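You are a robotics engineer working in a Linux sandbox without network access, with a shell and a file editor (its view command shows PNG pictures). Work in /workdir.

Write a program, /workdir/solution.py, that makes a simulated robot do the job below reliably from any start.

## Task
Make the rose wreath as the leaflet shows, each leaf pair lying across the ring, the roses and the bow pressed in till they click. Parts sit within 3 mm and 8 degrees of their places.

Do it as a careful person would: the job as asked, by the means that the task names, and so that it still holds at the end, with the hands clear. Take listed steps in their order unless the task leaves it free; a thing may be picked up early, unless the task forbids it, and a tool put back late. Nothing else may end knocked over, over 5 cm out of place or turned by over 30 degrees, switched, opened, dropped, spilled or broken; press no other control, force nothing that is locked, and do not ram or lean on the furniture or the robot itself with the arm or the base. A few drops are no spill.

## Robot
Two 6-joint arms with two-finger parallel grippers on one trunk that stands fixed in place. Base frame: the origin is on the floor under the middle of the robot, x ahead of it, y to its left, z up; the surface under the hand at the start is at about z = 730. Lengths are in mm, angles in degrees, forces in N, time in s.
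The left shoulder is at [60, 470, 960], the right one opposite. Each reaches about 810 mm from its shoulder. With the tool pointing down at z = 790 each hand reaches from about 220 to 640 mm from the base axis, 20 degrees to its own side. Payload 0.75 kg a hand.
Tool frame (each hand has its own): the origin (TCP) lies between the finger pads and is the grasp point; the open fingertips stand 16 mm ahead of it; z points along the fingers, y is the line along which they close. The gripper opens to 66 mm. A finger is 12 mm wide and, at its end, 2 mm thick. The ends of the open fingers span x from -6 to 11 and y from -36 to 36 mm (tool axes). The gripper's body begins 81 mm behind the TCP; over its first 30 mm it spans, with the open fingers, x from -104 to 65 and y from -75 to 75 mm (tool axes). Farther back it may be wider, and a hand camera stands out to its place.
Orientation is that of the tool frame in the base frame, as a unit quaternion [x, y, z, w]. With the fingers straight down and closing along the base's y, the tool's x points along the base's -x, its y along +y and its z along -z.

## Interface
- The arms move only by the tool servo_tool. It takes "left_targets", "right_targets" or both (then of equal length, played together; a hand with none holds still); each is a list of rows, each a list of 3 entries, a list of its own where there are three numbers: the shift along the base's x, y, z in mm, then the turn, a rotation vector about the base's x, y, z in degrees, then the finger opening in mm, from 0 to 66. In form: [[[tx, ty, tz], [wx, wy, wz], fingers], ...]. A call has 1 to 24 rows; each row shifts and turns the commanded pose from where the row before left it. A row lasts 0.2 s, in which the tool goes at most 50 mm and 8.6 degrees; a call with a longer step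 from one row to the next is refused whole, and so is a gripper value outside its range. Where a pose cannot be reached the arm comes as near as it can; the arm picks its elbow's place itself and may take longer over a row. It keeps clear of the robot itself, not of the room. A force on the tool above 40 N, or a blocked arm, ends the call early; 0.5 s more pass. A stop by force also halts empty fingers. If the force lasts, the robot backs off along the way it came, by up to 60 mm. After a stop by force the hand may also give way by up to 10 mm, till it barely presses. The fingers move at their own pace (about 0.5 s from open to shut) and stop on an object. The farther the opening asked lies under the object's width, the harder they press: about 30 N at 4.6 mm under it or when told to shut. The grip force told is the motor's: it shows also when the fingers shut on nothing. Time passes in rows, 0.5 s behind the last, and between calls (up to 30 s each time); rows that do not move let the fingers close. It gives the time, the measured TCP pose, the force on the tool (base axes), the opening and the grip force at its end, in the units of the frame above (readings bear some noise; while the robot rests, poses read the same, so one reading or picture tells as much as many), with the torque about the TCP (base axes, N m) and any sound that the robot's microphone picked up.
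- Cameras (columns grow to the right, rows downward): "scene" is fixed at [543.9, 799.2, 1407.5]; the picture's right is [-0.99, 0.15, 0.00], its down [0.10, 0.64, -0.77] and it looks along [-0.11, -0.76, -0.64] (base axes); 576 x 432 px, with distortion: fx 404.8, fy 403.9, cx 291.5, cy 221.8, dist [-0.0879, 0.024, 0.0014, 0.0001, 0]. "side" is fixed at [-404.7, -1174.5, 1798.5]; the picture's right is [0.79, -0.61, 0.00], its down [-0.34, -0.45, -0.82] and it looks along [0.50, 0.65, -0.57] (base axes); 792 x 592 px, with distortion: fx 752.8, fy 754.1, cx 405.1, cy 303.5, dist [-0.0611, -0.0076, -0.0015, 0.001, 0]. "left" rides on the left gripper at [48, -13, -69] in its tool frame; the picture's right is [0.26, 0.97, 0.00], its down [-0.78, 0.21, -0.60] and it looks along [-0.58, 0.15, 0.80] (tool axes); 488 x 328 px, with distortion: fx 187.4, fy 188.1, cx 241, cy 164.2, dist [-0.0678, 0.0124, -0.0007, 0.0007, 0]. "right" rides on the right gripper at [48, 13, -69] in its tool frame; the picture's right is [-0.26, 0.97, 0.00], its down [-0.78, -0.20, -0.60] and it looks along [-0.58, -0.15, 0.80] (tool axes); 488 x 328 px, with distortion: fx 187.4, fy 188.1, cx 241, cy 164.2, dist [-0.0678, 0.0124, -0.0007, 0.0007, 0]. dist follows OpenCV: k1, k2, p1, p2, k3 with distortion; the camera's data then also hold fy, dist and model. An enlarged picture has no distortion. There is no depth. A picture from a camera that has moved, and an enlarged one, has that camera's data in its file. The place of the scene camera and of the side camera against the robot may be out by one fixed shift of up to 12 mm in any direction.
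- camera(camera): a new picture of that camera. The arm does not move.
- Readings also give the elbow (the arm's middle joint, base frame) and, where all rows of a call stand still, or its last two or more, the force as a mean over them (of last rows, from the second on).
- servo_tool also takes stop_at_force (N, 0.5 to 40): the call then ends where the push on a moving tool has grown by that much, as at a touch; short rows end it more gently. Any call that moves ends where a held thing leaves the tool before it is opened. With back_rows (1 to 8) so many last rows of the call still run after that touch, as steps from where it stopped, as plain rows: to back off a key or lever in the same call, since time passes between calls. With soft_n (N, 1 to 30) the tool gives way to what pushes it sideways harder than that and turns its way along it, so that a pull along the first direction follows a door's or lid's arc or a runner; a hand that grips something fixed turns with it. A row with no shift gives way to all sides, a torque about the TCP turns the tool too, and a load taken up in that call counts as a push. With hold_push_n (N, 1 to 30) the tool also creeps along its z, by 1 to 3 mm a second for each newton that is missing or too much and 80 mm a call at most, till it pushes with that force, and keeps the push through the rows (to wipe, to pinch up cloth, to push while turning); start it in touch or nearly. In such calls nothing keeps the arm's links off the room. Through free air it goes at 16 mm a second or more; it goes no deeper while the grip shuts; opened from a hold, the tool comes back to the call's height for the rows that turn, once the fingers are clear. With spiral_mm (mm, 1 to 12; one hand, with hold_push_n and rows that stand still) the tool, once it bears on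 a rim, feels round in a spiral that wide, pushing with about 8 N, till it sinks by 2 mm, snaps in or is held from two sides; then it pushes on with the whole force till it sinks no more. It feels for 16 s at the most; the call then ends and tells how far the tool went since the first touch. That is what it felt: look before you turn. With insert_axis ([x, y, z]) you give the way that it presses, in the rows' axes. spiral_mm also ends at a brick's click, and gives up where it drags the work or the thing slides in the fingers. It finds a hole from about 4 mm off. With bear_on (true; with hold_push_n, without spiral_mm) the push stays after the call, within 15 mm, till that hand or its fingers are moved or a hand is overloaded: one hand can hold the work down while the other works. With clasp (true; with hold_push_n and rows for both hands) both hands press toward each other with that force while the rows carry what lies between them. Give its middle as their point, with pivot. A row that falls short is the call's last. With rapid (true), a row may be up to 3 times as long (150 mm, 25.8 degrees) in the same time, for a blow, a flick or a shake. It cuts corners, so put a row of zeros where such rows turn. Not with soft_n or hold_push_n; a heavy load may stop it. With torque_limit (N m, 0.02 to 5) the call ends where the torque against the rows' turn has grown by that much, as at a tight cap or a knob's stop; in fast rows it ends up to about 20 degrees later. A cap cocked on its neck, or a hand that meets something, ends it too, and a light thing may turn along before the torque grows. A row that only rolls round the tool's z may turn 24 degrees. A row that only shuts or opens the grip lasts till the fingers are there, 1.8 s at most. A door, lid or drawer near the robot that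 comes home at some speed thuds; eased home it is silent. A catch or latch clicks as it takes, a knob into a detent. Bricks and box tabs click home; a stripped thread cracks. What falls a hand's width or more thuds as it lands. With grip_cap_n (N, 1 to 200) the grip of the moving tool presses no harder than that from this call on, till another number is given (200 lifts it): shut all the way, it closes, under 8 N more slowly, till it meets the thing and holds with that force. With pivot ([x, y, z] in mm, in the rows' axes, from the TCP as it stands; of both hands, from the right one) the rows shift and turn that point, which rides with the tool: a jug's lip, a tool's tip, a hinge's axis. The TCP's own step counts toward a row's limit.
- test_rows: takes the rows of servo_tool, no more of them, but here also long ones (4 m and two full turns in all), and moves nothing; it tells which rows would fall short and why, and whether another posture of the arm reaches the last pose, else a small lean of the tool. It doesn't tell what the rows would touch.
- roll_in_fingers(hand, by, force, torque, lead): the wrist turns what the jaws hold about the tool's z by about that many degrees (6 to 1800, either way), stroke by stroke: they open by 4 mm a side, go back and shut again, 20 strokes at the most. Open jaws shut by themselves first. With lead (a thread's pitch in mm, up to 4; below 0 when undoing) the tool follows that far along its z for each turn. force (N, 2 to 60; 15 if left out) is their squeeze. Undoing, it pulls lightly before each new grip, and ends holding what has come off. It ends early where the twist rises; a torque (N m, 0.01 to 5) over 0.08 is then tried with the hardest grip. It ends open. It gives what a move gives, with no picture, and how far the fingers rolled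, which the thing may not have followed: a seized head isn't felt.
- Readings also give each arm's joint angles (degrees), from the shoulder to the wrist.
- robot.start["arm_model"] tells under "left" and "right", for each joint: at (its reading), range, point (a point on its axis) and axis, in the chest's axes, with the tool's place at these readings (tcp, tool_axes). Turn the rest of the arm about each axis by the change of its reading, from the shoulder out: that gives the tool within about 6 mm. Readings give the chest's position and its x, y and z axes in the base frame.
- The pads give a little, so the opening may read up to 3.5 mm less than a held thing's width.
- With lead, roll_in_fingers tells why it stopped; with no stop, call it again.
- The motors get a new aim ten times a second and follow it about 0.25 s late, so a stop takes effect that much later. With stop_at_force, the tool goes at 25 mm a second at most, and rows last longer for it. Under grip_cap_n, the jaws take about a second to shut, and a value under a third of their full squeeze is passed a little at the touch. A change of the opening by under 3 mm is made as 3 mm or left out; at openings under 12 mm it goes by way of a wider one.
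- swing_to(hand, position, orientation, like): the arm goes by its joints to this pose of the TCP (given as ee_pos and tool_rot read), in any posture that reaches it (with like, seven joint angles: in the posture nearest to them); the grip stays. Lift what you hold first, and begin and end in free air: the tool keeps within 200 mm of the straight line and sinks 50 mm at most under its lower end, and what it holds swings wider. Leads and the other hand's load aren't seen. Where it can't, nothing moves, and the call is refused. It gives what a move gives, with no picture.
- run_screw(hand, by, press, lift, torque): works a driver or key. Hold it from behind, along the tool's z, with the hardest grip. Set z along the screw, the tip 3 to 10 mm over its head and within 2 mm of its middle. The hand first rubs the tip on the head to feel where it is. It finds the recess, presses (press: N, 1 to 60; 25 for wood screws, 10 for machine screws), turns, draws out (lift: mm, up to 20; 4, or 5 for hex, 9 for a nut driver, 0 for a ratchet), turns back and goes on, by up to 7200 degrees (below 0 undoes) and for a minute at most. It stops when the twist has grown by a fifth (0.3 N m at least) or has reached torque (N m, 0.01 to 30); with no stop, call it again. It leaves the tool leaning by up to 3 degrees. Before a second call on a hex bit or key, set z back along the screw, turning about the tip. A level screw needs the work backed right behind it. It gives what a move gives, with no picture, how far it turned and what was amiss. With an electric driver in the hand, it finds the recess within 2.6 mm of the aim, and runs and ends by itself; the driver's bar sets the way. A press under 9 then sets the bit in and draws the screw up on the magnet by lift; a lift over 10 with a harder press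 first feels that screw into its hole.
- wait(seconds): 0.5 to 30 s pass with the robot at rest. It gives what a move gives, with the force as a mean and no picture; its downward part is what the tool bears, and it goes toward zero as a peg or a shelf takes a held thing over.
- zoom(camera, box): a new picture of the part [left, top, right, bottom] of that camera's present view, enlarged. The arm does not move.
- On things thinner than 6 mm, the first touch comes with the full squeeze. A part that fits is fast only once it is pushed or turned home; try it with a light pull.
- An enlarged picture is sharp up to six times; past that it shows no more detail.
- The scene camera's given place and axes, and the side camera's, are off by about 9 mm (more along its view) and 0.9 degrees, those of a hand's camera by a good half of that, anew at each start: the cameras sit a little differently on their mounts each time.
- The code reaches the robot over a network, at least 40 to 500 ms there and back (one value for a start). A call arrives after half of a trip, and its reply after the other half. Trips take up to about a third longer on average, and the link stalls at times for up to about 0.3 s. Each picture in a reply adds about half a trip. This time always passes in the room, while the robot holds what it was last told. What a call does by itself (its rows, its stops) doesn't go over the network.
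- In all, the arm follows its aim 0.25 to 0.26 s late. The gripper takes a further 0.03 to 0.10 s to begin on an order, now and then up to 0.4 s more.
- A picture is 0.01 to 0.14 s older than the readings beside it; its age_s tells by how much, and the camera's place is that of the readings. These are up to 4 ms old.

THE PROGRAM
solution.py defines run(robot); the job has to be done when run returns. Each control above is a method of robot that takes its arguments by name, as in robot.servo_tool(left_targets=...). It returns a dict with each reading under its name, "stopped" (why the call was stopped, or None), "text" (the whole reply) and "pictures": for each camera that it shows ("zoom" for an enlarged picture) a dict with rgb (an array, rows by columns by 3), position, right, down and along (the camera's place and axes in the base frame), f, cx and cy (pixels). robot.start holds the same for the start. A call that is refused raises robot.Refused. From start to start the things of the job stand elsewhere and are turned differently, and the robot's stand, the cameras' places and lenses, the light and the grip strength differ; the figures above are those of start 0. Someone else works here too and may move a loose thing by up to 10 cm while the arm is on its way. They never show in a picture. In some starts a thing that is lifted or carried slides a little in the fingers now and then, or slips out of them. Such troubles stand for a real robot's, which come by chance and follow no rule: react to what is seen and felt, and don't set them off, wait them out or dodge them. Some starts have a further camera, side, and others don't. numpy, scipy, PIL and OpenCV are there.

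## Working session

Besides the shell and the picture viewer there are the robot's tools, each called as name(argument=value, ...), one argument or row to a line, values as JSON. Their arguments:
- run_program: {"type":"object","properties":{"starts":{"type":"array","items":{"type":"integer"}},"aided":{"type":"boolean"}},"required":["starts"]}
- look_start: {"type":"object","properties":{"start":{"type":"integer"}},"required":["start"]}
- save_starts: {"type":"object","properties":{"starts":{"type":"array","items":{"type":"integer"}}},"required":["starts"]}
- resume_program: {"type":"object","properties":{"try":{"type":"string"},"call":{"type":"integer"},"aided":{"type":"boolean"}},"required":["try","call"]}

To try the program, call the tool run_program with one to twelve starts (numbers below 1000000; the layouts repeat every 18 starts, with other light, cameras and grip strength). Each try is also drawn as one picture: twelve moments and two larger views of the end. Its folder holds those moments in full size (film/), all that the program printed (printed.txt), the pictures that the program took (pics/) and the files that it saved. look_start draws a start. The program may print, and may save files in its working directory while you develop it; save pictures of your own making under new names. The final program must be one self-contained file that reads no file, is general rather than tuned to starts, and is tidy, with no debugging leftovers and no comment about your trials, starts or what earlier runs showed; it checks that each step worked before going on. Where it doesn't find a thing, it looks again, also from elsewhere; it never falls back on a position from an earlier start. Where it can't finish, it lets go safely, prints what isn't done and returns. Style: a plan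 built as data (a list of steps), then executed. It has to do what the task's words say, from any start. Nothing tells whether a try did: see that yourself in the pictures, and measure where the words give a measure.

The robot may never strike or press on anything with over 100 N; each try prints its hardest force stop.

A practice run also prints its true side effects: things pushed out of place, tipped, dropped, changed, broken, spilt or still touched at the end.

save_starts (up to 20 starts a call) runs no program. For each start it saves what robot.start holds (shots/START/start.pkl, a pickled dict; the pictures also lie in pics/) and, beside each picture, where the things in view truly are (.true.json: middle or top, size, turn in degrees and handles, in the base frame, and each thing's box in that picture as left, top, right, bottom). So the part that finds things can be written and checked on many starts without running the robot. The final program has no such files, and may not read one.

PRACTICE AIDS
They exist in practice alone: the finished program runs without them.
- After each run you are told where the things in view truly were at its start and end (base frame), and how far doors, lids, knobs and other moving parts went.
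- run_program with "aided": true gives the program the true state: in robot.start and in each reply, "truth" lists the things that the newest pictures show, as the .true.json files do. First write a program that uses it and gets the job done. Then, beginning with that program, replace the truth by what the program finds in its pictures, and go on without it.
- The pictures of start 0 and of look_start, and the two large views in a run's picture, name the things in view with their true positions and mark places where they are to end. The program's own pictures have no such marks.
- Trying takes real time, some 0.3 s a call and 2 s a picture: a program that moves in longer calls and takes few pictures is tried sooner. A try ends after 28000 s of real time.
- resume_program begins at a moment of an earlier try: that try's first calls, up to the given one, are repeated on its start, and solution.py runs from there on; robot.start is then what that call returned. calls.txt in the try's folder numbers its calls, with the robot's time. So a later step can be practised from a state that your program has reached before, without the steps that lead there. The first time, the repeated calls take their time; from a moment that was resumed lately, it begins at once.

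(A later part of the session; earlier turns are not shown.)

run_program(
  starts=[0,3,9,11,13,14,2],
  aided=true,
)

```text
start 0: the program ran to its end; ended at 3899 s after 2386 calls; force stops 0; side effects: none; picture: runs/036_start0/film.png
truly, at the start (base frame, mm): leaf pair middle [381.0, -189.0, 745.0], turned 33.0 degrees; leaf pair middle [593.0, -223.0, 752.0], turned 122.0 degrees; leaf pair middle [473.0, -225.0, 755.0], turned -90.0 degrees; leaf pair middle [535.0, -225.0, 755.0], turned -90.0 degrees; leaf pair middle [378.0, -376.0, 752.0], turned 96.0 degrees; leaf pair middle [496.0, -418.0, 746.0], turned -13.0 degrees; leaf pair middle [548.0, -360.0, 752.0], turned 12.0 degrees; ribbon bow middle [541.0, 198.0, 747.0], turned 152.0 degrees; pink rose middle [364.0, 355.0, 759.0], turned -90.0 degrees; red rose middle [578.0, 372.0, 756.0], turned -16.0 degrees; pink rose middle [499.0, 444.0, 750.0], turned -116.0 degrees; pink rose middle [364.0, 275.0, 759.0], turned -90.0 degrees; red rose middle [401.0, 448.0, 750.0], turned 36.0 degrees; pink rose middle [578.0, 276.0, 756.0], turned 130.0 degrees; wreath ring middle [483.0, 0.0, 744.0], turned -90.0 degrees; wreath project board middle [464.0, 0.0, 741.0], turned -90.0 degrees
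truly, at the end (base frame, mm): leaf pair middle [529.0, -79.0, 755.0], turned -50.0 degrees; leaf pair middle [377.0, 44.0, 755.0], turned -30.0 degrees; leaf pair middle [567.0, -1.0, 755.0], turned -180.0 degrees; leaf pair middle [446.0, 97.0, 755.0], turned -81.0 degrees; leaf pair middle [444.0, -98.0, 755.0], turned -105.0 degrees; leaf pair middle [376.0, -43.0, 755.0], turned 26.0 degrees; leaf pair middle [530.0, 77.0, 755.0], turned 51.0 degrees; ribbon bow middle [315.0, -118.0, 760.0], turned 178.0 degrees; pink rose middle [405.0, -78.0, 759.0], turned -42.0 degrees; red rose middle [490.0, 97.0, 759.0], turned 14.0 degrees; pink rose middle [556.0, -44.0, 759.0], turned 175.0 degrees; pink rose middle [557.0, 43.0, 759.0], turned 129.0 degrees; red rose middle [488.0, -97.0, 759.0], turned 87.0 degrees; pink rose middle [406.0, 79.0, 759.0], turned -2.0 degrees

start 3: the program ran to its end; ended at 4009 s after 2191 calls; force stops 0; side effects: none; picture: runs/036_start3/film.png
truly, at the start (base frame, mm): leaf pair middle [309.0, -333.0, 743.0], turned 79.0 degrees; leaf pair middle [411.0, -225.0, 755.0], turned -90.0 degrees; leaf pair middle [381.0, -449.0, 746.0], turned 63.0 degrees; leaf pair middle [561.0, -278.0, 752.0], turned 78.0 degrees; leaf pair middle [349.0, -340.0, 755.0], turned -90.0 degrees; leaf pair middle [411.0, -340.0, 755.0], turned -90.0 degrees; leaf pair middle [465.0, -419.0, 746.0], turned 79.0 degrees; ribbon bow middle [350.0, 200.0, 756.0], turned -90.0 degrees; pink rose middle [415.0, 394.0, 756.0], turned -36.0 degrees; red rose middle [585.0, 356.0, 756.0], turned -163.0 degrees; pink rose middle [585.0, 442.0, 750.0], turned -31.0 degrees; pink rose middle [485.0, 433.0, 750.0], turned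 177.0 degrees; red rose middle [449.0, 274.0, 759.0], turned -90.0 degrees; pink rose middle [588.0, 272.0, 756.0], turned -147.0 degrees; wreath ring middle [483.0, 0.0, 744.0], turned -90.0 degrees; wreath project board middle [464.0, 0.0, 741.0], turned -90.0 degrees
truly, at the end (base frame, mm): leaf pair middle [380.0, 43.0, 755.0], turned 156.0 degrees; leaf pair middle [570.0, -3.0, 755.0], turned -180.0 degrees; leaf pair middle [379.0, -44.0, 755.0], turned 26.0 degrees; leaf pair middle [449.0, 96.0, 755.0], turned 100.0 degrees; leaf pair middle [533.0, 76.0, 755.0], turned 51.0 degrees; leaf pair middle [532.0, -81.0, 755.0], turned 123.0 degrees; leaf pair middle [447.0, -99.0, 755.0], turned -104.0 degrees; ribbon bow middle [316.0, -140.0, 760.0], turned -1.0 degrees; pink rose middle [561.0, 41.0, 759.0], turned -16.0 degrees; red rose middle [492.0, -100.0, 759.0], turned -34.0 degrees; pink rose middle [408.0, 78.0, 759.0], turned 102.0 degrees; pink rose middle [406.0, -79.0, 759.0], turned 117.0 degrees; red rose middle [493.0, 96.0, 759.0], turned 118.0 degrees; pink rose middle [559.0, -46.0, 759.0], turned 116.0 degrees

start 9: the program ran to its end; ended at 3500 s after 1886 calls; force stops 0; side effects: none; picture: runs/036_start9/film.png
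truly, at the start (base frame, mm): leaf pair middle [598.0, -254.0, 752.0], turned -174.0 degrees; leaf pair middle [411.0, -225.0, 755.0], turned -90.0 degrees; leaf pair middle [324.0, -206.0, 752.0], turned 89.0 degrees; leaf pair middle [558.0, -341.0, 752.0], turned -65.0 degrees; leaf pair middle [349.0, -340.0, 755.0], turned -90.0 degrees; leaf pair middle [425.0, -375.0, 745.0], turned 34.0 degrees; leaf pair middle [500.0, -280.0, 752.0], turned 83.0 degrees; ribbon bow middle [417.0, 181.0, 747.0], turned 104.0 degrees; pink rose middle [364.0, 354.0, 759.0], turned -90.0 degrees; red rose middle [405.0, 439.0, 750.0], turned -73.0 degrees; pink rose middle [528.0, 417.0, 750.0], turned 9.0 degrees; pink rose middle [364.0, 274.0, 759.0], turned -90.0 degrees; red rose middle [449.0, 274.0, 759.0], turned -90.0 degrees; pink rose middle [534.0, 274.0, 759.0], turned -90.0 degrees; wreath ring middle [483.0, 0.0, 744.0], turned -90.0 degrees; wreath project board middle [464.0, 0.0, 741.0], turned -90.0 degrees
truly, at the end (base frame, mm): leaf pair middle [381.0, 46.0, 755.0], turned 156.0 degrees; leaf pair middle [570.0, -4.0, 755.0], turned -1.0 degrees; leaf pair middle [451.0, 97.0, 755.0], turned -82.0 degrees; leaf pair middle [444.0, -98.0, 755.0], turned 76.0 degrees; leaf pair middle [535.0, 76.0, 755.0], turned 54.0 degrees; leaf pair middle [378.0, -41.0, 755.0], turned -155.0 degrees; leaf pair middle [529.0, -81.0, 755.0], turned -51.0 degrees; ribbon bow middle [356.0, 3.0, 757.0], turned -90.0 degrees; pink rose middle [410.0, 80.0, 759.0], turned 129.0 degrees; red rose middle [495.0, 97.0, 759.0], turned 88.0 degrees; pink rose middle [405.0, -76.0, 759.0], turned 2.0 degrees; pink rose middle [561.0, 40.0, 759.0], turned 102.0 degrees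; red rose middle [489.0, -99.0, 759.0], turned -55.0 degrees; pink rose middle [558.0, -48.0, 759.0], turned -133.0 degrees

start 11: the program ran to its end; ended at 3939 s after 2391 calls; force stops 0; side effects: wreath bow is still touched; picture: runs/036_start11/film.png
truly, at the start (base frame, mm): leaf pair middle [286.0, -242.0, 752.0], turned 161.0 degrees; leaf pair middle [361.0, -175.0, 755.0], turned -90.0 degrees; leaf pair middle [565.0, -202.0, 752.0], turned 17.0 degrees; leaf pair middle [529.0, -275.0, 752.0], turned 32.0 degrees; leaf pair middle [303.0, -322.0, 752.0], turned 67.0 degrees; leaf pair middle [361.0, -290.0, 755.0], turned -90.0 degrees; leaf pair middle [433.0, -326.0, 752.0], turned 174.0 degrees; ribbon bow middle [349.0, 234.0, 753.0], turned -88.0 degrees; pink rose middle [376.0, 496.0, 750.0], turned 165.0 degrees; red rose middle [399.0, 404.0, 759.0], turned -90.0 degrees; pink rose middle [542.0, 426.0, 756.0], turned -156.0 degrees; pink rose middle [314.0, 324.0, 759.0], turned -90.0 degrees; red rose middle [514.0, 500.0, 750.0], turned 28.0 degrees; pink rose middle [484.0, 324.0, 759.0], turned -90.0 degrees; wreath ring middle [433.0, 50.0, 744.0], turned -90.0 degrees; wreath project board middle [414.0, 50.0, 741.0], turned -90.0 degrees
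truly, at the end (base frame, mm): leaf pair middle [327.0, 93.0, 755.0], turned 155.0 degrees; leaf pair middle [518.0, 49.0, 755.0], turned -160.0 degrees; leaf pair middle [395.0, 146.0, 755.0], turned 109.0 degrees; leaf pair middle [395.0, -49.0, 755.0], turned -103.0 degrees; leaf pair middle [480.0, 127.0, 755.0], turned -128.0 degrees; leaf pair middle [327.0, 6.0, 755.0], turned 30.0 degrees; leaf pair middle [480.0, -30.0, 755.0], turned -50.0 degrees; ribbon bow middle [287.0, 423.0, 977.0], turned -15.0 degrees; pink rose middle [356.0, -29.0, 759.0], turned 6.0 degrees; red rose middle [440.0, -49.0, 759.0], turned -32.0 degrees; pink rose middle [508.0, 93.0, 759.0], turned 24.0 degrees; pink rose middle [356.0, 127.0, 759.0], turned -41.0 degrees; red rose middle [439.0, 147.0, 759.0], turned 123.0 degrees; pink rose middle [508.0, 5.0, 759.0], turned -33.0 degrees; wreath project board middle [414.0, 50.0, 741.0], turned -90.0 degrees

start 13: the program ran to its end; ended at 2463 s after 1240 calls; force stops 0; side effects: none; picture: runs/036_start13/film.png
truly, at the start (base frame, mm): leaf pair middle [295.0, -274.0, 746.0], turned -89.0 degrees; leaf pair middle [429.0, -198.0, 748.0], turned 119.0 degrees; leaf pair middle [473.0, -225.0, 755.0], turned -90.0 degrees; leaf pair middle [573.0, -220.0, 745.0], turned 67.0 degrees; leaf pair middle [349.0, -340.0, 755.0], turned -90.0 degrees; leaf pair middle [411.0, -340.0, 755.0], turned -90.0 degrees; leaf pair middle [516.0, -388.0, 752.0], turned 29.0 degrees; ribbon bow middle [343.0, 174.0, 753.0], turned -173.0 degrees; pink rose middle [585.0, 420.0, 750.0], turned 133.0 degrees; red rose middle [510.0, 438.0, 750.0], turned 41.0 degrees; pink rose middle [423.0, 415.0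, 750.0], turned 178.0 degrees; pink rose middle [345.0, 309.0, 756.0], turned -12.0 degrees; red rose middle [563.0, 307.0, 756.0], turned -154.0 degrees; pink rose middle [347.0, 415.0, 750.0], turned -86.0 degrees; wreath ring middle [483.0, 0.0, 744.0], turned -90.0 degrees; wreath project board middle [464.0, 0.0, 741.0], turned -90.0 degrees
truly, at the end (base frame, mm): leaf pair middle [532.0, -80.0, 755.0], turned 120.0 degrees; leaf pair middle [449.0, 96.0, 755.0], turned 104.0 degrees; leaf pair middle [570.0, -2.0, 755.0], turned -180.0 degrees; leaf pair middle [447.0, -100.0, 755.0], turned 79.0 degrees; leaf pair middle [380.0, 42.0, 755.0], turned 152.0 degrees; leaf pair middle [380.0, -45.0, 755.0], turned 25.0 degrees; leaf pair middle [336.0, -128.0, 752.0], turned 165.0 degrees; ribbon bow middle [343.0, 174.0, 753.0], turned -173.0 degrees; pink rose middle [585.0, 420.0, 750.0], turned 133.0 degrees; red rose middle [510.0, 438.0, 750.0], turned 41.0 degrees; pink rose middle [423.0, 415.0, 750.0], turned 178.0 degrees; pink rose middle [345.0, 309.0, 756.0], turned -12.0 degrees; red rose middle [563.0, 307.0, 756.0], turned -154.0 degrees; pink rose middle [347.0, 415.0, 750.0], turned -86.0 degrees

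start 14: the program ran to its end; ended at 3908 s after 2246 calls; force stops 0; side effects: none; picture: runs/036_start14/film.png
truly, at the start (base frame, mm): leaf pair middle [362.0, -158.0, 744.0], turned -111.0 degrees; leaf pair middle [461.0, -175.0, 755.0], turned -90.0 degrees; leaf pair middle [391.0, -341.0, 752.0], turned -124.0 degrees; leaf pair middle [649.0, -243.0, 752.0], turned 115.0 degrees; leaf pair middle [573.0, -281.0, 752.0], turned 62.0 degrees; leaf pair middle [461.0, -290.0, 755.0], turned -90.0 degrees; leaf pair middle [505.0, -389.0, 746.0], turned -6.0 degrees; ribbon bow middle [538.0, 240.0, 747.0], turned -134.0 degrees; pink rose middle [414.0, 404.0, 759.0], turned -90.0 degrees; red rose middle [579.0, 496.0, 750.0], turned -45.0 degrees; pink rose middle [644.0, 385.0, 756.0], turned -64.0 degrees; pink rose middle [414.0, 324.0, 759.0], turned -90.0 degrees; red rose middle [556.0, 369.0, 756.0], turned -89.0 degrees; pink rose middle [481.0, 499.0, 750.0], turned 31.0 degrees; wreath ring middle [533.0, 50.0, 744.0], turned -90.0 degrees; wreath project board middle [514.0, 50.0, 741.0], turned -90.0 degrees
truly, at the end (base frame, mm): leaf pair middle [496.0, -49.0, 755.0], turned 81.0 degrees; leaf pair middle [580.0, -30.0, 755.0], turned -48.0 degrees; leaf pair middle [499.0, 146.0, 755.0], turned -77.0 degrees; leaf pair middle [428.0, 7.0, 755.0], turned 25.0 degrees; leaf pair middle [583.0, 127.0, 755.0], turned 52.0 degrees; leaf pair middle [430.0, 94.0, 755.0], turned 154.0 degrees; leaf pair middle [620.0, 48.0, 755.0], turned 1.0 degrees; ribbon bow middle [592.0, 357.0, 759.0], turned 0.0 degrees; pink rose middle [455.0, -28.0, 759.0], turned 175.0 degrees; red rose middle [543.0, 146.0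, 759.0], turned -137.0 degrees; pink rose middle [458.0, 127.0, 759.0], turned -119.0 degrees; pink rose middle [610.0, 92.0, 759.0], turned 69.0 degrees; red rose middle [540.0, -49.0, 759.0], turned -151.0 degrees; pink rose middle [609.0, 4.0, 759.0], turned -109.0 degrees
truly, parts that move: pink box lid flap turns from 90 (shut) to 0 (open) degrees: 0 at the start, 0 to 0 on the way, 0 at the end

start 2: the program ran to its end; ended at 4959 s after 2663 calls; force stops 0; side effects: none; picture: runs/036_start2/film.png
truly, at the start (base frame, mm): leaf pair middle [364.0, -293.0, 752.0], turned 84.0 degrees; leaf pair middle [461.0, -275.0, 755.0], turned -90.0 degrees; leaf pair middle [523.0, -275.0, 755.0], turned -90.0 degrees; leaf pair middle [619.0, -284.0, 752.0], turned -114.0 degrees; leaf pair middle [399.0, -390.0, 755.0], turned -90.0 degrees; leaf pair middle [436.0, -490.0, 746.0], turned -116.0 degrees; leaf pair middle [585.0, -415.0, 752.0], turned -58.0 degrees; ribbon bow middle [458.0, 132.0, 747.0], turned 44.0 degrees; pink rose middle [638.0, 391.0, 750.0], turned 140.0 degrees; red rose middle [404.0, 368.0, 750.0], turned 72.0 degrees; pink rose middle [499.0, 367.0, 750.0], turned -38.0 degrees; pink rose middle [422.0, 264.0, 756.0], turned 165.0 degrees; red rose middle [499.0, 224.0, 759.0], turned -90.0 degrees; pink rose middle [627.0, 276.0, 756.0], turned 60.0 degrees; wreath project board middle [514.0, -50.0, 741.0], turned -90.0 degrees; wreath ring middle [533.0, -50.0, 744.0], turned -90.0 degrees
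truly, at the end (base frame, mm): leaf pair middle [491.0, -146.0, 755.0], turned -104.0 degrees; leaf pair middle [576.0, -133.0, 755.0], turned 127.0 degrees; leaf pair middle [504.0, 48.0, 755.0], turned -80.0 degrees; leaf pair middle [433.0, -1.0, 755.0], turned -32.0 degrees; leaf pair middle [427.0, -88.0, 755.0], turned -156.0 degrees; leaf pair middle [587.0, 23.0, 755.0], turned -131.0 degrees; leaf pair middle [619.0, -58.0, 755.0], turned -28.0 degrees; ribbon bow middle [406.0, -43.0, 757.0], turned -95.0 degrees; pink rose middle [613.0, -14.0, 759.0], turned -82.0 degrees; red rose middle [535.0, -149.0, 759.0], turned 93.0 degrees; pink rose middle [453.0, -124.0, 759.0], turned 10.0 degrees; pink rose middle [463.0, 31.0, 759.0], turned -51.0 degrees; red rose middle [548.0, 45.0, 759.0], turned -167.0 degrees; pink rose middle [606.0, -99.0, 759.0], turned 106.0 degrees
```

```bash
cd /workdir; wc -l src/*.py; cat b.sh; ls runs | tail -12; cat dev/s.sh dev/r.sh
```

```text
  108 src/10_geometry.py
   37 src/15_kit.py
  111 src/20_silhouette.py
  146 src/25_parts.py
  285 src/30_arm.py
  119 src/40_ring.py
   85 src/45_bench.py
   84 src/50_setup.py
  162 src/60_finding.py
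  313 src/70_planning.py
  224 src/80_handling.py
  385 src/90_job.py
 2059 total
#!/bin/bash
cd /workdir; cat src/*.py "$@" > solution.py; python3 -m py_compile solution.py
035_start0
035_start1
035_start2
035_start4
035_start6
036_start0
036_start11
036_start13
036_start14
036_start2
036_start3
036_start9
#!/bin/bash
# short summary of a log
grep -E 'setback|PRESS|PUTDOWN|stopped: [a-zA-Z]|END|Error|not done|track|move stopped' $1/log.txt | cut -c1-${2:-130}
#!/bin/bash
# recovery story of a log
grep -E "recognise|route|setback|TOPPLED|WAYOUT|WRONG|left out|^set |END|Error|not done|made|heard: [^s]|move stopped" $1/log.txt | sed -E 's/tip \[[^]]*\] c //; s/ +/ /g; s/margins ([-0-9]+ [-0-9]+) \[[^]]*\]/m \1/' | cut -c1-${2:-170}
```

```bash
cd /workdir; cat src/10_geometry.py src/15_kit.py src/30_arm.py
```

```text
from collections import Counter
from dataclasses import dataclass
from functools import lru_cache

import cv2
import numpy as np
from scipy.interpolate import CubicSpline
from scipy.optimize import least_squares
from scipy.spatial import cKDTree
from scipy.spatial.transform import Rotation


# ---------------------------------------------------------------- geometry

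UP = np.array([0.0, 0.0, 1.0])
POINTING_DOWN = np.diag([-1.0, 1.0, -1.0])


def turn(vector):
    """Rotation matrix of a rotation vector in degrees."""
    return Rotation.from_rotvec(vector, degrees=True).as_matrix()


def turn_of(matrix):
    return Rotation.from_matrix(matrix).as_rotvec(degrees=True)


def about_z(degrees):
    c, s = np.cos(np.radians(degrees)), np.sin(np.radians(degrees))
    return np.array([[c, -s, 0], [s, c, 0], [0, 0, 1]])


def about_y(degrees):
    c, s = np.cos(np.radians(degrees)), np.sin(np.radians(degrees))
    return np.array([[c, 0, s], [0, 1, 0], [-s, 0, c]])


def wrap(degrees, period=360):
    return (degrees + period / 2) % period - period / 2


def heading(vector):
    return np.degrees(np.arctan2(vector[1], vector[0]))


def angle_between(a, b):
    return np.degrees(np.arctan2(np.linalg.norm(np.cross(a, b)), np.dot(a, b)))


def circle(count, start=0.0):
    angles = np.radians(start + np.arange(count) * 360 / count)
    return np.c_[np.cos(angles), np.sin(angles), np.zeros(count)]


def grid(*ticks):
    """All points with these coordinates, as a list."""
    return np.stack(np.meshgrid(*ticks, indexing="ij"), -1).reshape(-1, len(ticks)).astype(float)


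def nearest_point(origins, rays):
    """The point that lies nearest to all the rays."""
    across = [np.eye(3) - np.outer(ray, ray) / (ray @ ray) for ray in rays]
    return np.linalg.lstsq(np.vstack(across), np.concatenate([a @ o for a, o in zip(across, origins)]), rcond=None)[0]


def tool_axes(azimuth, tilt):
    """Tool pointing down, its camera looking along the azimuth, leaning that way by tilt."""
    return about_z(azimuth) @ about_y(-tilt) @ POINTING_DOWN


class Pose:
    """A rigid placement: position p and rotation matrix R."""

    def __init__(self, p=(0, 0, 0), R=np.eye(3)):
        self.p, self.R = np.array(p, float), np.array(R, float)

    def __matmul__(self, other):
        return Pose(self.p + self.R @ other.p, self.R @ other.R)

    def inverse(self):
        return Pose(-self.R.T @ self.p, self.R.T)

    def place(self, points):
        return np.asarray(points) @ self.R.T + self.p

    def local(self, points):
        return (np.asarray(points) - self.p) @ self.R

    def shifted(self, shift):
        return Pose(self.p + shift, self.R)

    def nudged(self, step, pivot=(0, 0, 0)):
        """Shifted by step[:3] and turned by step[3:] about a point of its own."""
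        R = turn(step[3:6]) @ self.R
        return Pose(self.p + step[:3] + (self.R - R) @ pivot, R)

    def backed(self, distance):
        return self.shifted(-distance * self.axis)

    @property
    def axis(self):
        return self.R[:, 2]

    @property
    def tilt(self):
        return angle_between(self.axis, UP)


# ---------------------------------------------------------------- the kit

FINGER, KNUCKLE, BLADE, BUD, PINK, RED, GOLD, STEM, FOAM, BRASS = range(1, 11)
TABLE_TOP, BOARD_TOP, RING_TOP = 730.0, 736.0, 752.0
HOLE_COUNT, HOLE_CIRCLE, RING_RADII, EYELET_RADIUS = 14, 100.0, (82.0, 118.0), 6.3
BOARD_COLOUR = np.array([1.0, 1.0, 1.14])


def ramp(value, low, high):
    return np.clip((value - low) / (high - low), 0, 1)


def colour_score(rgb, label):
    """How much each white-balanced pixel looks like the material, from 0 to 1."""
    r, g, b = np.moveaxis(rgb, -1, 0)
    total = r + g + b + 12
    redness, yellowness = (r - g) / total, (g - b) / total
    greenness = yellowness - redness
    if label == FINGER:
        return -1.2 * np.log(total)
    if label == FOAM:
        return ramp(greenness, 0.03, 0.15)
    if label == BRASS:
        return ramp(redness, -0.06, 0.08)
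    if label == RED:
        return ramp(redness, 0.17, 0.42) * ramp(yellowness, 0.12, 0.05)
    if label == PINK:
        return ramp(redness, 0.02, 0.08) * ramp(yellowness, 0.03, -0.02) * ramp(redness, 0.42, 0.32)
    if label == GOLD:
        return ramp(yellowness - 0.35 * redness, 0.11, 0.19) * ramp(redness, -0.03, 0.01)
    if label == BLADE:
        return ramp(greenness, 0.24, 0.4) * ramp(redness, -0.06, -0.12)
    if label == STEM:
        return ramp(greenness, 0.05, 0.2) * ramp(total, 330, 220)
    return ramp(greenness, 0.05, 0.12) * ramp(redness, -0.15, -0.08) * ramp(redness, 0.04, 0.01) * ramp(total, 130, 330)


# ---------------------------------------------------------------- the arms and their cameras

UPPER_ARM, FOREARM, HAND = 305.94, 300.0, 199.8
JOINT_RANGE = np.array([[-150, 150], [-60, 79], [14, 150], [-165, 165], [6, 121], [-168, 168]])
JOINT_PLAY, PLAY_BY_REACH = np.array([0.55, 0.45, 0.7, 0.2, 0.15, 0.45]), np.array([0, 0.002, 0, 0, 0, 0])
JOINT_SLACK = np.array([0.05, 0.07, 0.12, 0.1, 0.1, 0.3])
JOINT_SCATTER = np.array([0.05, 0.08, 0.2, 0.08, 0.2, 0.1])
JOINT_STIFFNESS = np.array([0.75, 4.6, 3.9, 0.3, 0.65, 0.18])  # N m for each degree
MOUNTS = {"left": Pose([47.8, -12.7, -69.3], turn([-31.13, -24.0, 72.39])),
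          "right": Pose([47.8, 12.7, -69.3], turn([-25.68, -33.37, 100.79]))}
PICTURE = (488, 328)
WIDE_OPEN, TRAVEL_HEIGHT = 66.0, 845.0
# Along a finger: z, then the section's extent in x and its extent outward from the gap.
FINGER_SECTIONS = np.array([[16, -2.4, 7.3, 0, 1.8], [-19, -15.7, 14, 3.7, 17.7], [-25, -18, 16, 4.3, 20],
                            [-32, -20.6, 26, 5, 22], [-38, -23, 30, 5.7, 23], [-58, -26, 27, 6.5, 23]])


class Setback(Exception):
    """A move or a check did not work out; the step may be tried afresh."""


class Link:
    """The robot's controls, with a count of the clicks that its microphone has picked up."""

    def __init__(self, robot):
        self.robot, self.start, self.clicks = robot, robot.start, 0

    def call(self, control, **arguments):
        reply = getattr(self.robot, control)(**arguments)
        self.clicks += any(line.startswith("heard") and "snap" in line for line in reply["text"].splitlines())
        return reply


def finger_section(z):
    return [np.interp(-z, -FINGER_SECTIONS[:, 0], FINGER_SECTIONS[:, i]) for i in range(1, 5)]


def finger_mesh(opening):
    patches = []
    for side in (1, -1):
        for heights, label in ((np.linspace(16, -19, 12), FINGER), (np.linspace(-19, -58, 10), KNUCKLE)):
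            x0, x1, inner, outer = finger_section(heights)
            patch = np.stack([np.c_[x, side * (opening / 2 + y), heights]
                             for x, y in ((x0, inner), (x1, inner), (x1, outer), (x0, outer))], 1)
            patches.append((np.concatenate([np.tile(patch[0].mean(0), (1, 4, 1)), patch]), True, label))
    return Mesh(*patches)


class View:
    """An undistorted picture of a hand camera, with the joint readings at which it was taken."""

    def __init__(self, arm, picture):
        self.arm, self.joints, self.opening = arm, arm.joints, arm.opening
        self.rgb, self.f, self.centre = picture["rgb"], picture["f"], np.array([picture["cx"], picture["cy"]])
        self.scores, self.finger_mask = {}, None
        self.camera = arm.pose(self.joints) @ arm.mount

    def pixels(self, points):
        return points[..., :2] / np.maximum(points[..., 2:], 1) * self.f + self.centre

    def project(self, world):
        return self.pixels(self.camera.local(world))

    def rays(self, pixels):
        flat = (np.asarray(pixels, float) - self.centre) / self.f
        return np.concatenate([flat, np.ones(flat.shape[:-1] + (1,))], -1) @ self.camera.R.T

    def on_level(self, pixels, z):
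        rays = self.rays(pixels)
        return self.camera.p + rays * (z - self.camera.p[2]) / np.minimum(rays[..., 2:], -1e-3)

    def finger_pixels(self, tool, opening):
        fingers = finger_mesh(opening)
        numbers, _ = draw(self, self.camera.local(tool.place(fingers.vertices)), fingers.faces)
        return cv2.dilate((numbers > 0).astype(np.uint8), np.ones((9, 9))) > 0

    @property
    def hidden(self):
        if self.finger_mask is None:
            self.finger_mask = self.finger_pixels(self.camera @ self.arm.mount.inverse(), self.opening)
        return self.finger_mask

    def hide_fingers(self, tool, opening):
        """Leaves out what the other hand's fingers cover."""
        self.finger_mask = self.hidden | self.finger_pixels(tool, opening)

    @property
    def balanced(self):
        """The picture white-balanced; a channel that is clipped is not dimmed."""
        if "rgb" not in self.scores:
            smooth = cv2.GaussianBlur(self.rgb.astype(np.float32), (0, 0), 0.8)
            clipped = ramp(smooth, 238, 254)
            self.scores["rgb"] = smooth * np.maximum(self.arm.colour_gain, 1.06 * clipped)
        return self.scores["rgb"]

    def score(self, label):
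        if label not in self.scores:
            self.scores[label] = colour_score(self.balanced, label).astype(np.float32)
        return self.scores[label]

    def sample(self, image, world):
        """The image's values at world points (a grid or a list), and whether each is in sight."""
        local = self.camera.local(world)
        at = np.atleast_2d(self.pixels(local)).astype(np.float32)
        at = at[None] if at.ndim == 2 else at
        seen = cv2.remap((~self.hidden).astype(np.uint8), at, None, cv2.INTER_NEAREST).reshape(local.shape[:-1])
        values = cv2.remap(image, at, None, cv2.INTER_LINEAR).reshape(local.shape[:-1] + image.shape[2:])
        return values, (seen > 0) & (local[..., 2] > 10)


class Errors:
    """What is amiss with an arm's readings: joint offsets, the place of its base and that of its tool."""

    SPREAD = np.array([1.5, 1, 1, 3, 3, 4] + [12, 12, 6, 0.25, 0.25] + [1, 1, 1.5, 0.4, 0.4])

    def __init__(self, shoulder, shares=np.zeros(16)):
        self.shares, values = shares, shares * self.SPREAD
        lean = turn([*values[9:11], 0])
        self.joints = values[:6]
        self.base = Pose(shoulder - lean @ shoulder + values[6:9], lean)
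        self.tool = Pose(values[11:14], turn([*values[14:], 0]))


class Arm:
    """One arm: its calibrated kinematics, its moves and its camera.

    Joint values are those of the motors: waist, shoulder, elbow, forearm roll, wrist bend, tool roll.
    Poses are true ones, in the frame in which the ring was found.
    """

    def __init__(self, link, side):
        self.link, self.side = link, side
        self.sign = 1 if side == "left" else -1
        self.shoulder = np.add(link.start["chest position"], link.start["arm_model"][side]["point"][1])
        self.mount, self.colour_gain = MOUNTS[side], np.ones(3, np.float32)
        self.errors = Errors(self.shoulder)
        self.read(link.start)
        self.command, self.grip = self.joints.copy(), WIDE_OPEN
        self.way, self.sag, self.sag_doubt, self.hangs_free = np.zeros(6), np.zeros(6), np.ones(6), False

    def forward(self, q):
        upper = about_z(q[0]) @ about_y(q[1])
        lower = upper @ about_y(q[2])
        R = lower @ about_z(q[3]) @ about_y(q[4]) @ about_z(q[5])
        return Pose(self.shoulder + UPPER_ARM * upper[:, 2] + FOREARM * lower[:, 2] + HAND * R[:, 2], R)

    def backward(self, pose):
        wrist = pose.p - HAND * pose.axis - self.shoulder
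        cosine = (wrist @ wrist - UPPER_ARM ** 2 - FOREARM ** 2) / (2 * UPPER_ARM * FOREARM)
        elbow = np.arccos(np.clip(cosine, -1, 1))
        shoulder = (np.arctan2(np.hypot(*wrist[:2]), wrist[2])
                    - np.arctan2(FOREARM * np.sin(elbow), UPPER_ARM + FOREARM * np.cos(elbow)))
        waist, shoulder, elbow = heading(wrist), np.degrees(shoulder), np.degrees(elbow)
        M = (about_z(waist) @ about_y(shoulder + elbow)).T @ pose.R
        return np.array([waist, shoulder, elbow, heading(M[:2, 2]), np.degrees(np.arccos(np.clip(M[2, 2], -1, 1))),
                         heading([-M[2, 0], M[2, 1]])])

    def pose(self, joints=None, errors=None):
        errors = errors or self.errors
        return errors.base @ self.forward((self.joints if joints is None else joints) + errors.joints) @ errors.tool

    def solve(self, pose):
        return self.backward(self.errors.base.inverse() @ pose @ self.errors.tool.inverse()) - self.errors.joints

    def margin(self, pose):
        """Degrees that the nearest joint has to spare at this pose; below zero it is out of reach."""
        q = self.solve(pose)
        return min((q - JOINT_RANGE[:, 0]).min(), (JOINT_RANGE[:, 1] - q).min())

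    def within_reach(self, pose):
        """The pose, or what the joints' ranges leave of it."""
        return self.pose(np.clip(self.solve(pose), *JOINT_RANGE.T))

    def read(self, reply):
        R = Rotation.from_quat(reply[self.side + "_tool_rot"]).as_matrix()
        self.joints = self.backward(Pose(reply[self.side + "_ee_pos"], R))
        self.opening = reply[self.side + "_grip_width"]
        self.force = np.array(reply[self.side + "_ft_force"])

    def look(self, box=(0, 0) + PICTURE):
        picture = self.link.call("zoom", camera=self.side, box=list(box))["pictures"]["zoom"]
        R = Rotation.from_matrix(np.array([picture[k] for k in ("right", "down", "along")]).T).as_matrix()
        self.joints = self.backward(Pose(picture["position"], R) @ MOUNTS[self.side].inverse())
        return View(self, picture)

    def look_at(self, point, size):
        """An enlarged picture that spans size mm round the point."""
        local = (self.pose() @ self.mount).local(point)
        f, picture = self.link.start["pictures"][self.side]["f"], np.array(PICTURE)
        depth = max(local[2], 20)
        half = np.clip(size * f / depth * np.linalg.norm(local) / depth, 56, picture[1]) * picture / picture[1] / 2
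        middle = np.clip(picture / 2 + local[:2] / depth * f, half, picture - half)
        return self.look([int(round(v)) for v in (*(middle - half), *(middle + half))])

    def viewpoint(self, point, distance, azimuth, tilt, gaze=15):
        """Tool pose from which the camera sees the point ahead of the fingers, gaze degrees off the tool's axis."""
        R = tool_axes(azimuth, tilt)
        sight = np.array([-np.sin(np.radians(gaze)), 0.1 * self.sign, np.cos(np.radians(gaze))])
        return Pose(point - R @ (self.mount.p + distance * sight), R)

    def azimuth(self, point):
        return heading(point - self.shoulder)

    def run_rows(self, rows, **options):
        reply = self.link.call("servo_tool", **{self.side + "_targets": rows}, **options)
        self.read(reply)
        if reply["stopped"]:
            self.command, self.way, self.hangs_free = self.joints.copy(), np.zeros(6), False
        return reply

    def follow(self, path, **options):
        """Steps the command through a list of joint values. Gives the reason if the robot stopped early."""
        rows, before = [], self.forward(self.command)
        for q in path:
            after = self.forward(q)
            shift, spin = after.p - before.p, turn_of(after.R @ before.R.T)
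            count = int(max(np.linalg.norm(shift) / 48, np.linalg.norm(spin) / 8.4)) + 1
            rows += [[list(shift / count), list(spin / count), self.grip]] * count
            before = after
        self.command = np.array(path[-1])
        for first in range(0, len(rows), 24):
            stopped = self.run_rows(rows[first:first + 24], **options)["stopped"]
            if stopped:
                return stopped
        return None

    def lead(self):
        """How far the command has to be ahead of the joints, for their sag and their play."""
        reach = np.linalg.norm((self.forward(self.joints).p - self.shoulder)[:2])
        return self.sag + (JOINT_PLAY + PLAY_BY_REACH * reach) * self.way / 2

    def move(self, pose, pace=40.0, floor=None, touching=False):
        """Moves by the joints at pace mm a row; with floor, the TCP stays above it. Gives the reason for a stop."""
        start, here = self.joints, self.pose()
        change = self.solve(pose) - start
        if self.margin(pose) < -3 or touching and np.abs(change).max() > 90:
            return "out of reach"
        if self.hangs_free:
            gain = self.sag_doubt / (self.sag_doubt + JOINT_SCATTER ** 2)
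            self.sag = self.sag + gain * (self.command - self.joints - self.lead())
            self.sag_doubt = (1 - gain) * self.sag_doubt
        self.way = np.where(np.abs(change) > JOINT_SLACK, np.sign(change), self.way)
        self.sag_doubt = self.sag_doubt + 0.07 ** 2 + (0.02 * np.abs(change).max()) ** 2
        self.hangs_free = not touching
        length = max(np.linalg.norm(pose.p - here.p), 5.5 * np.linalg.norm(turn_of(pose.R @ here.R.T)),
                     4.5 * np.abs(change).max())
        count = int(length / pace) + 1
        shares = np.r_[np.arange(1, count) / count, 1 - 0.4 / count, 1 - 0.12 / count, 1]
        path = [start + share * change for share in shares]
        if floor is not None:
            for i, q in enumerate(path[:-1]):
                passing = self.pose(q)
                raised = passing.shifted(UP * max(min(floor, here.p[2], pose.p[2]) - passing.p[2], 0))
                if self.margin(raised) > -8:
                    path[i] = self.solve(raised)
        return self.follow([q + self.lead() for q in path])

    def bear(self, pose, point, force):
        """Pushes with a point of the tool, which is held up at this pose, by setting the soft joints beyond it."""
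        q = self.solve(pose)
        levers = np.array([self.pose(q + step).place(point) - self.pose(q).place(point) for step in np.eye(6) / 100])
        goal = q + self.lead() + np.degrees(levers / 10) @ force / JOINT_STIFFNESS
        self.hangs_free = False
        return self.follow([self.command + share * (goal - self.command) for share in (0.25, 0.5, 0.75, 1, 1)])

    def relax(self):
        """Takes the command back to where the arm is, so that it neither pushes nor creeps on."""
        self.way, self.hangs_free = np.zeros(6), False
        self.follow([self.joints + self.sag])

    def travel(self, pose, pace=40.0):
        """Goes to the pose over the top of everything on the table."""
        here = self.pose()
        if here.p[2] < TRAVEL_HEIGHT - 20 and np.linalg.norm((here.p - pose.p)[:2]) > 15:
            self.move(self.within_reach(here.shifted((TRAVEL_HEIGHT - here.p[2]) * UP)), pace=20)
        over = pose.shifted(max(TRAVEL_HEIGHT - pose.p[2], 0) * UP)
        stopped = self.move(self.within_reach(over) if self.margin(pose) > -3 else over, pace, floor=TRAVEL_HEIGHT)
        if pose.p[2] < TRAVEL_HEIGHT and not stopped:
            stopped = self.move(pose, pace=15)
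        if stopped:
            raise Setback(f"the {self.side} arm did not get there: {stopped}")

    def set_grip(self, opening, rows=1, **options):
        self.grip = float(opening)
        self.run_rows([[[0, 0, 0], [0, 0, 0], self.grip]] * rows, **options)
```

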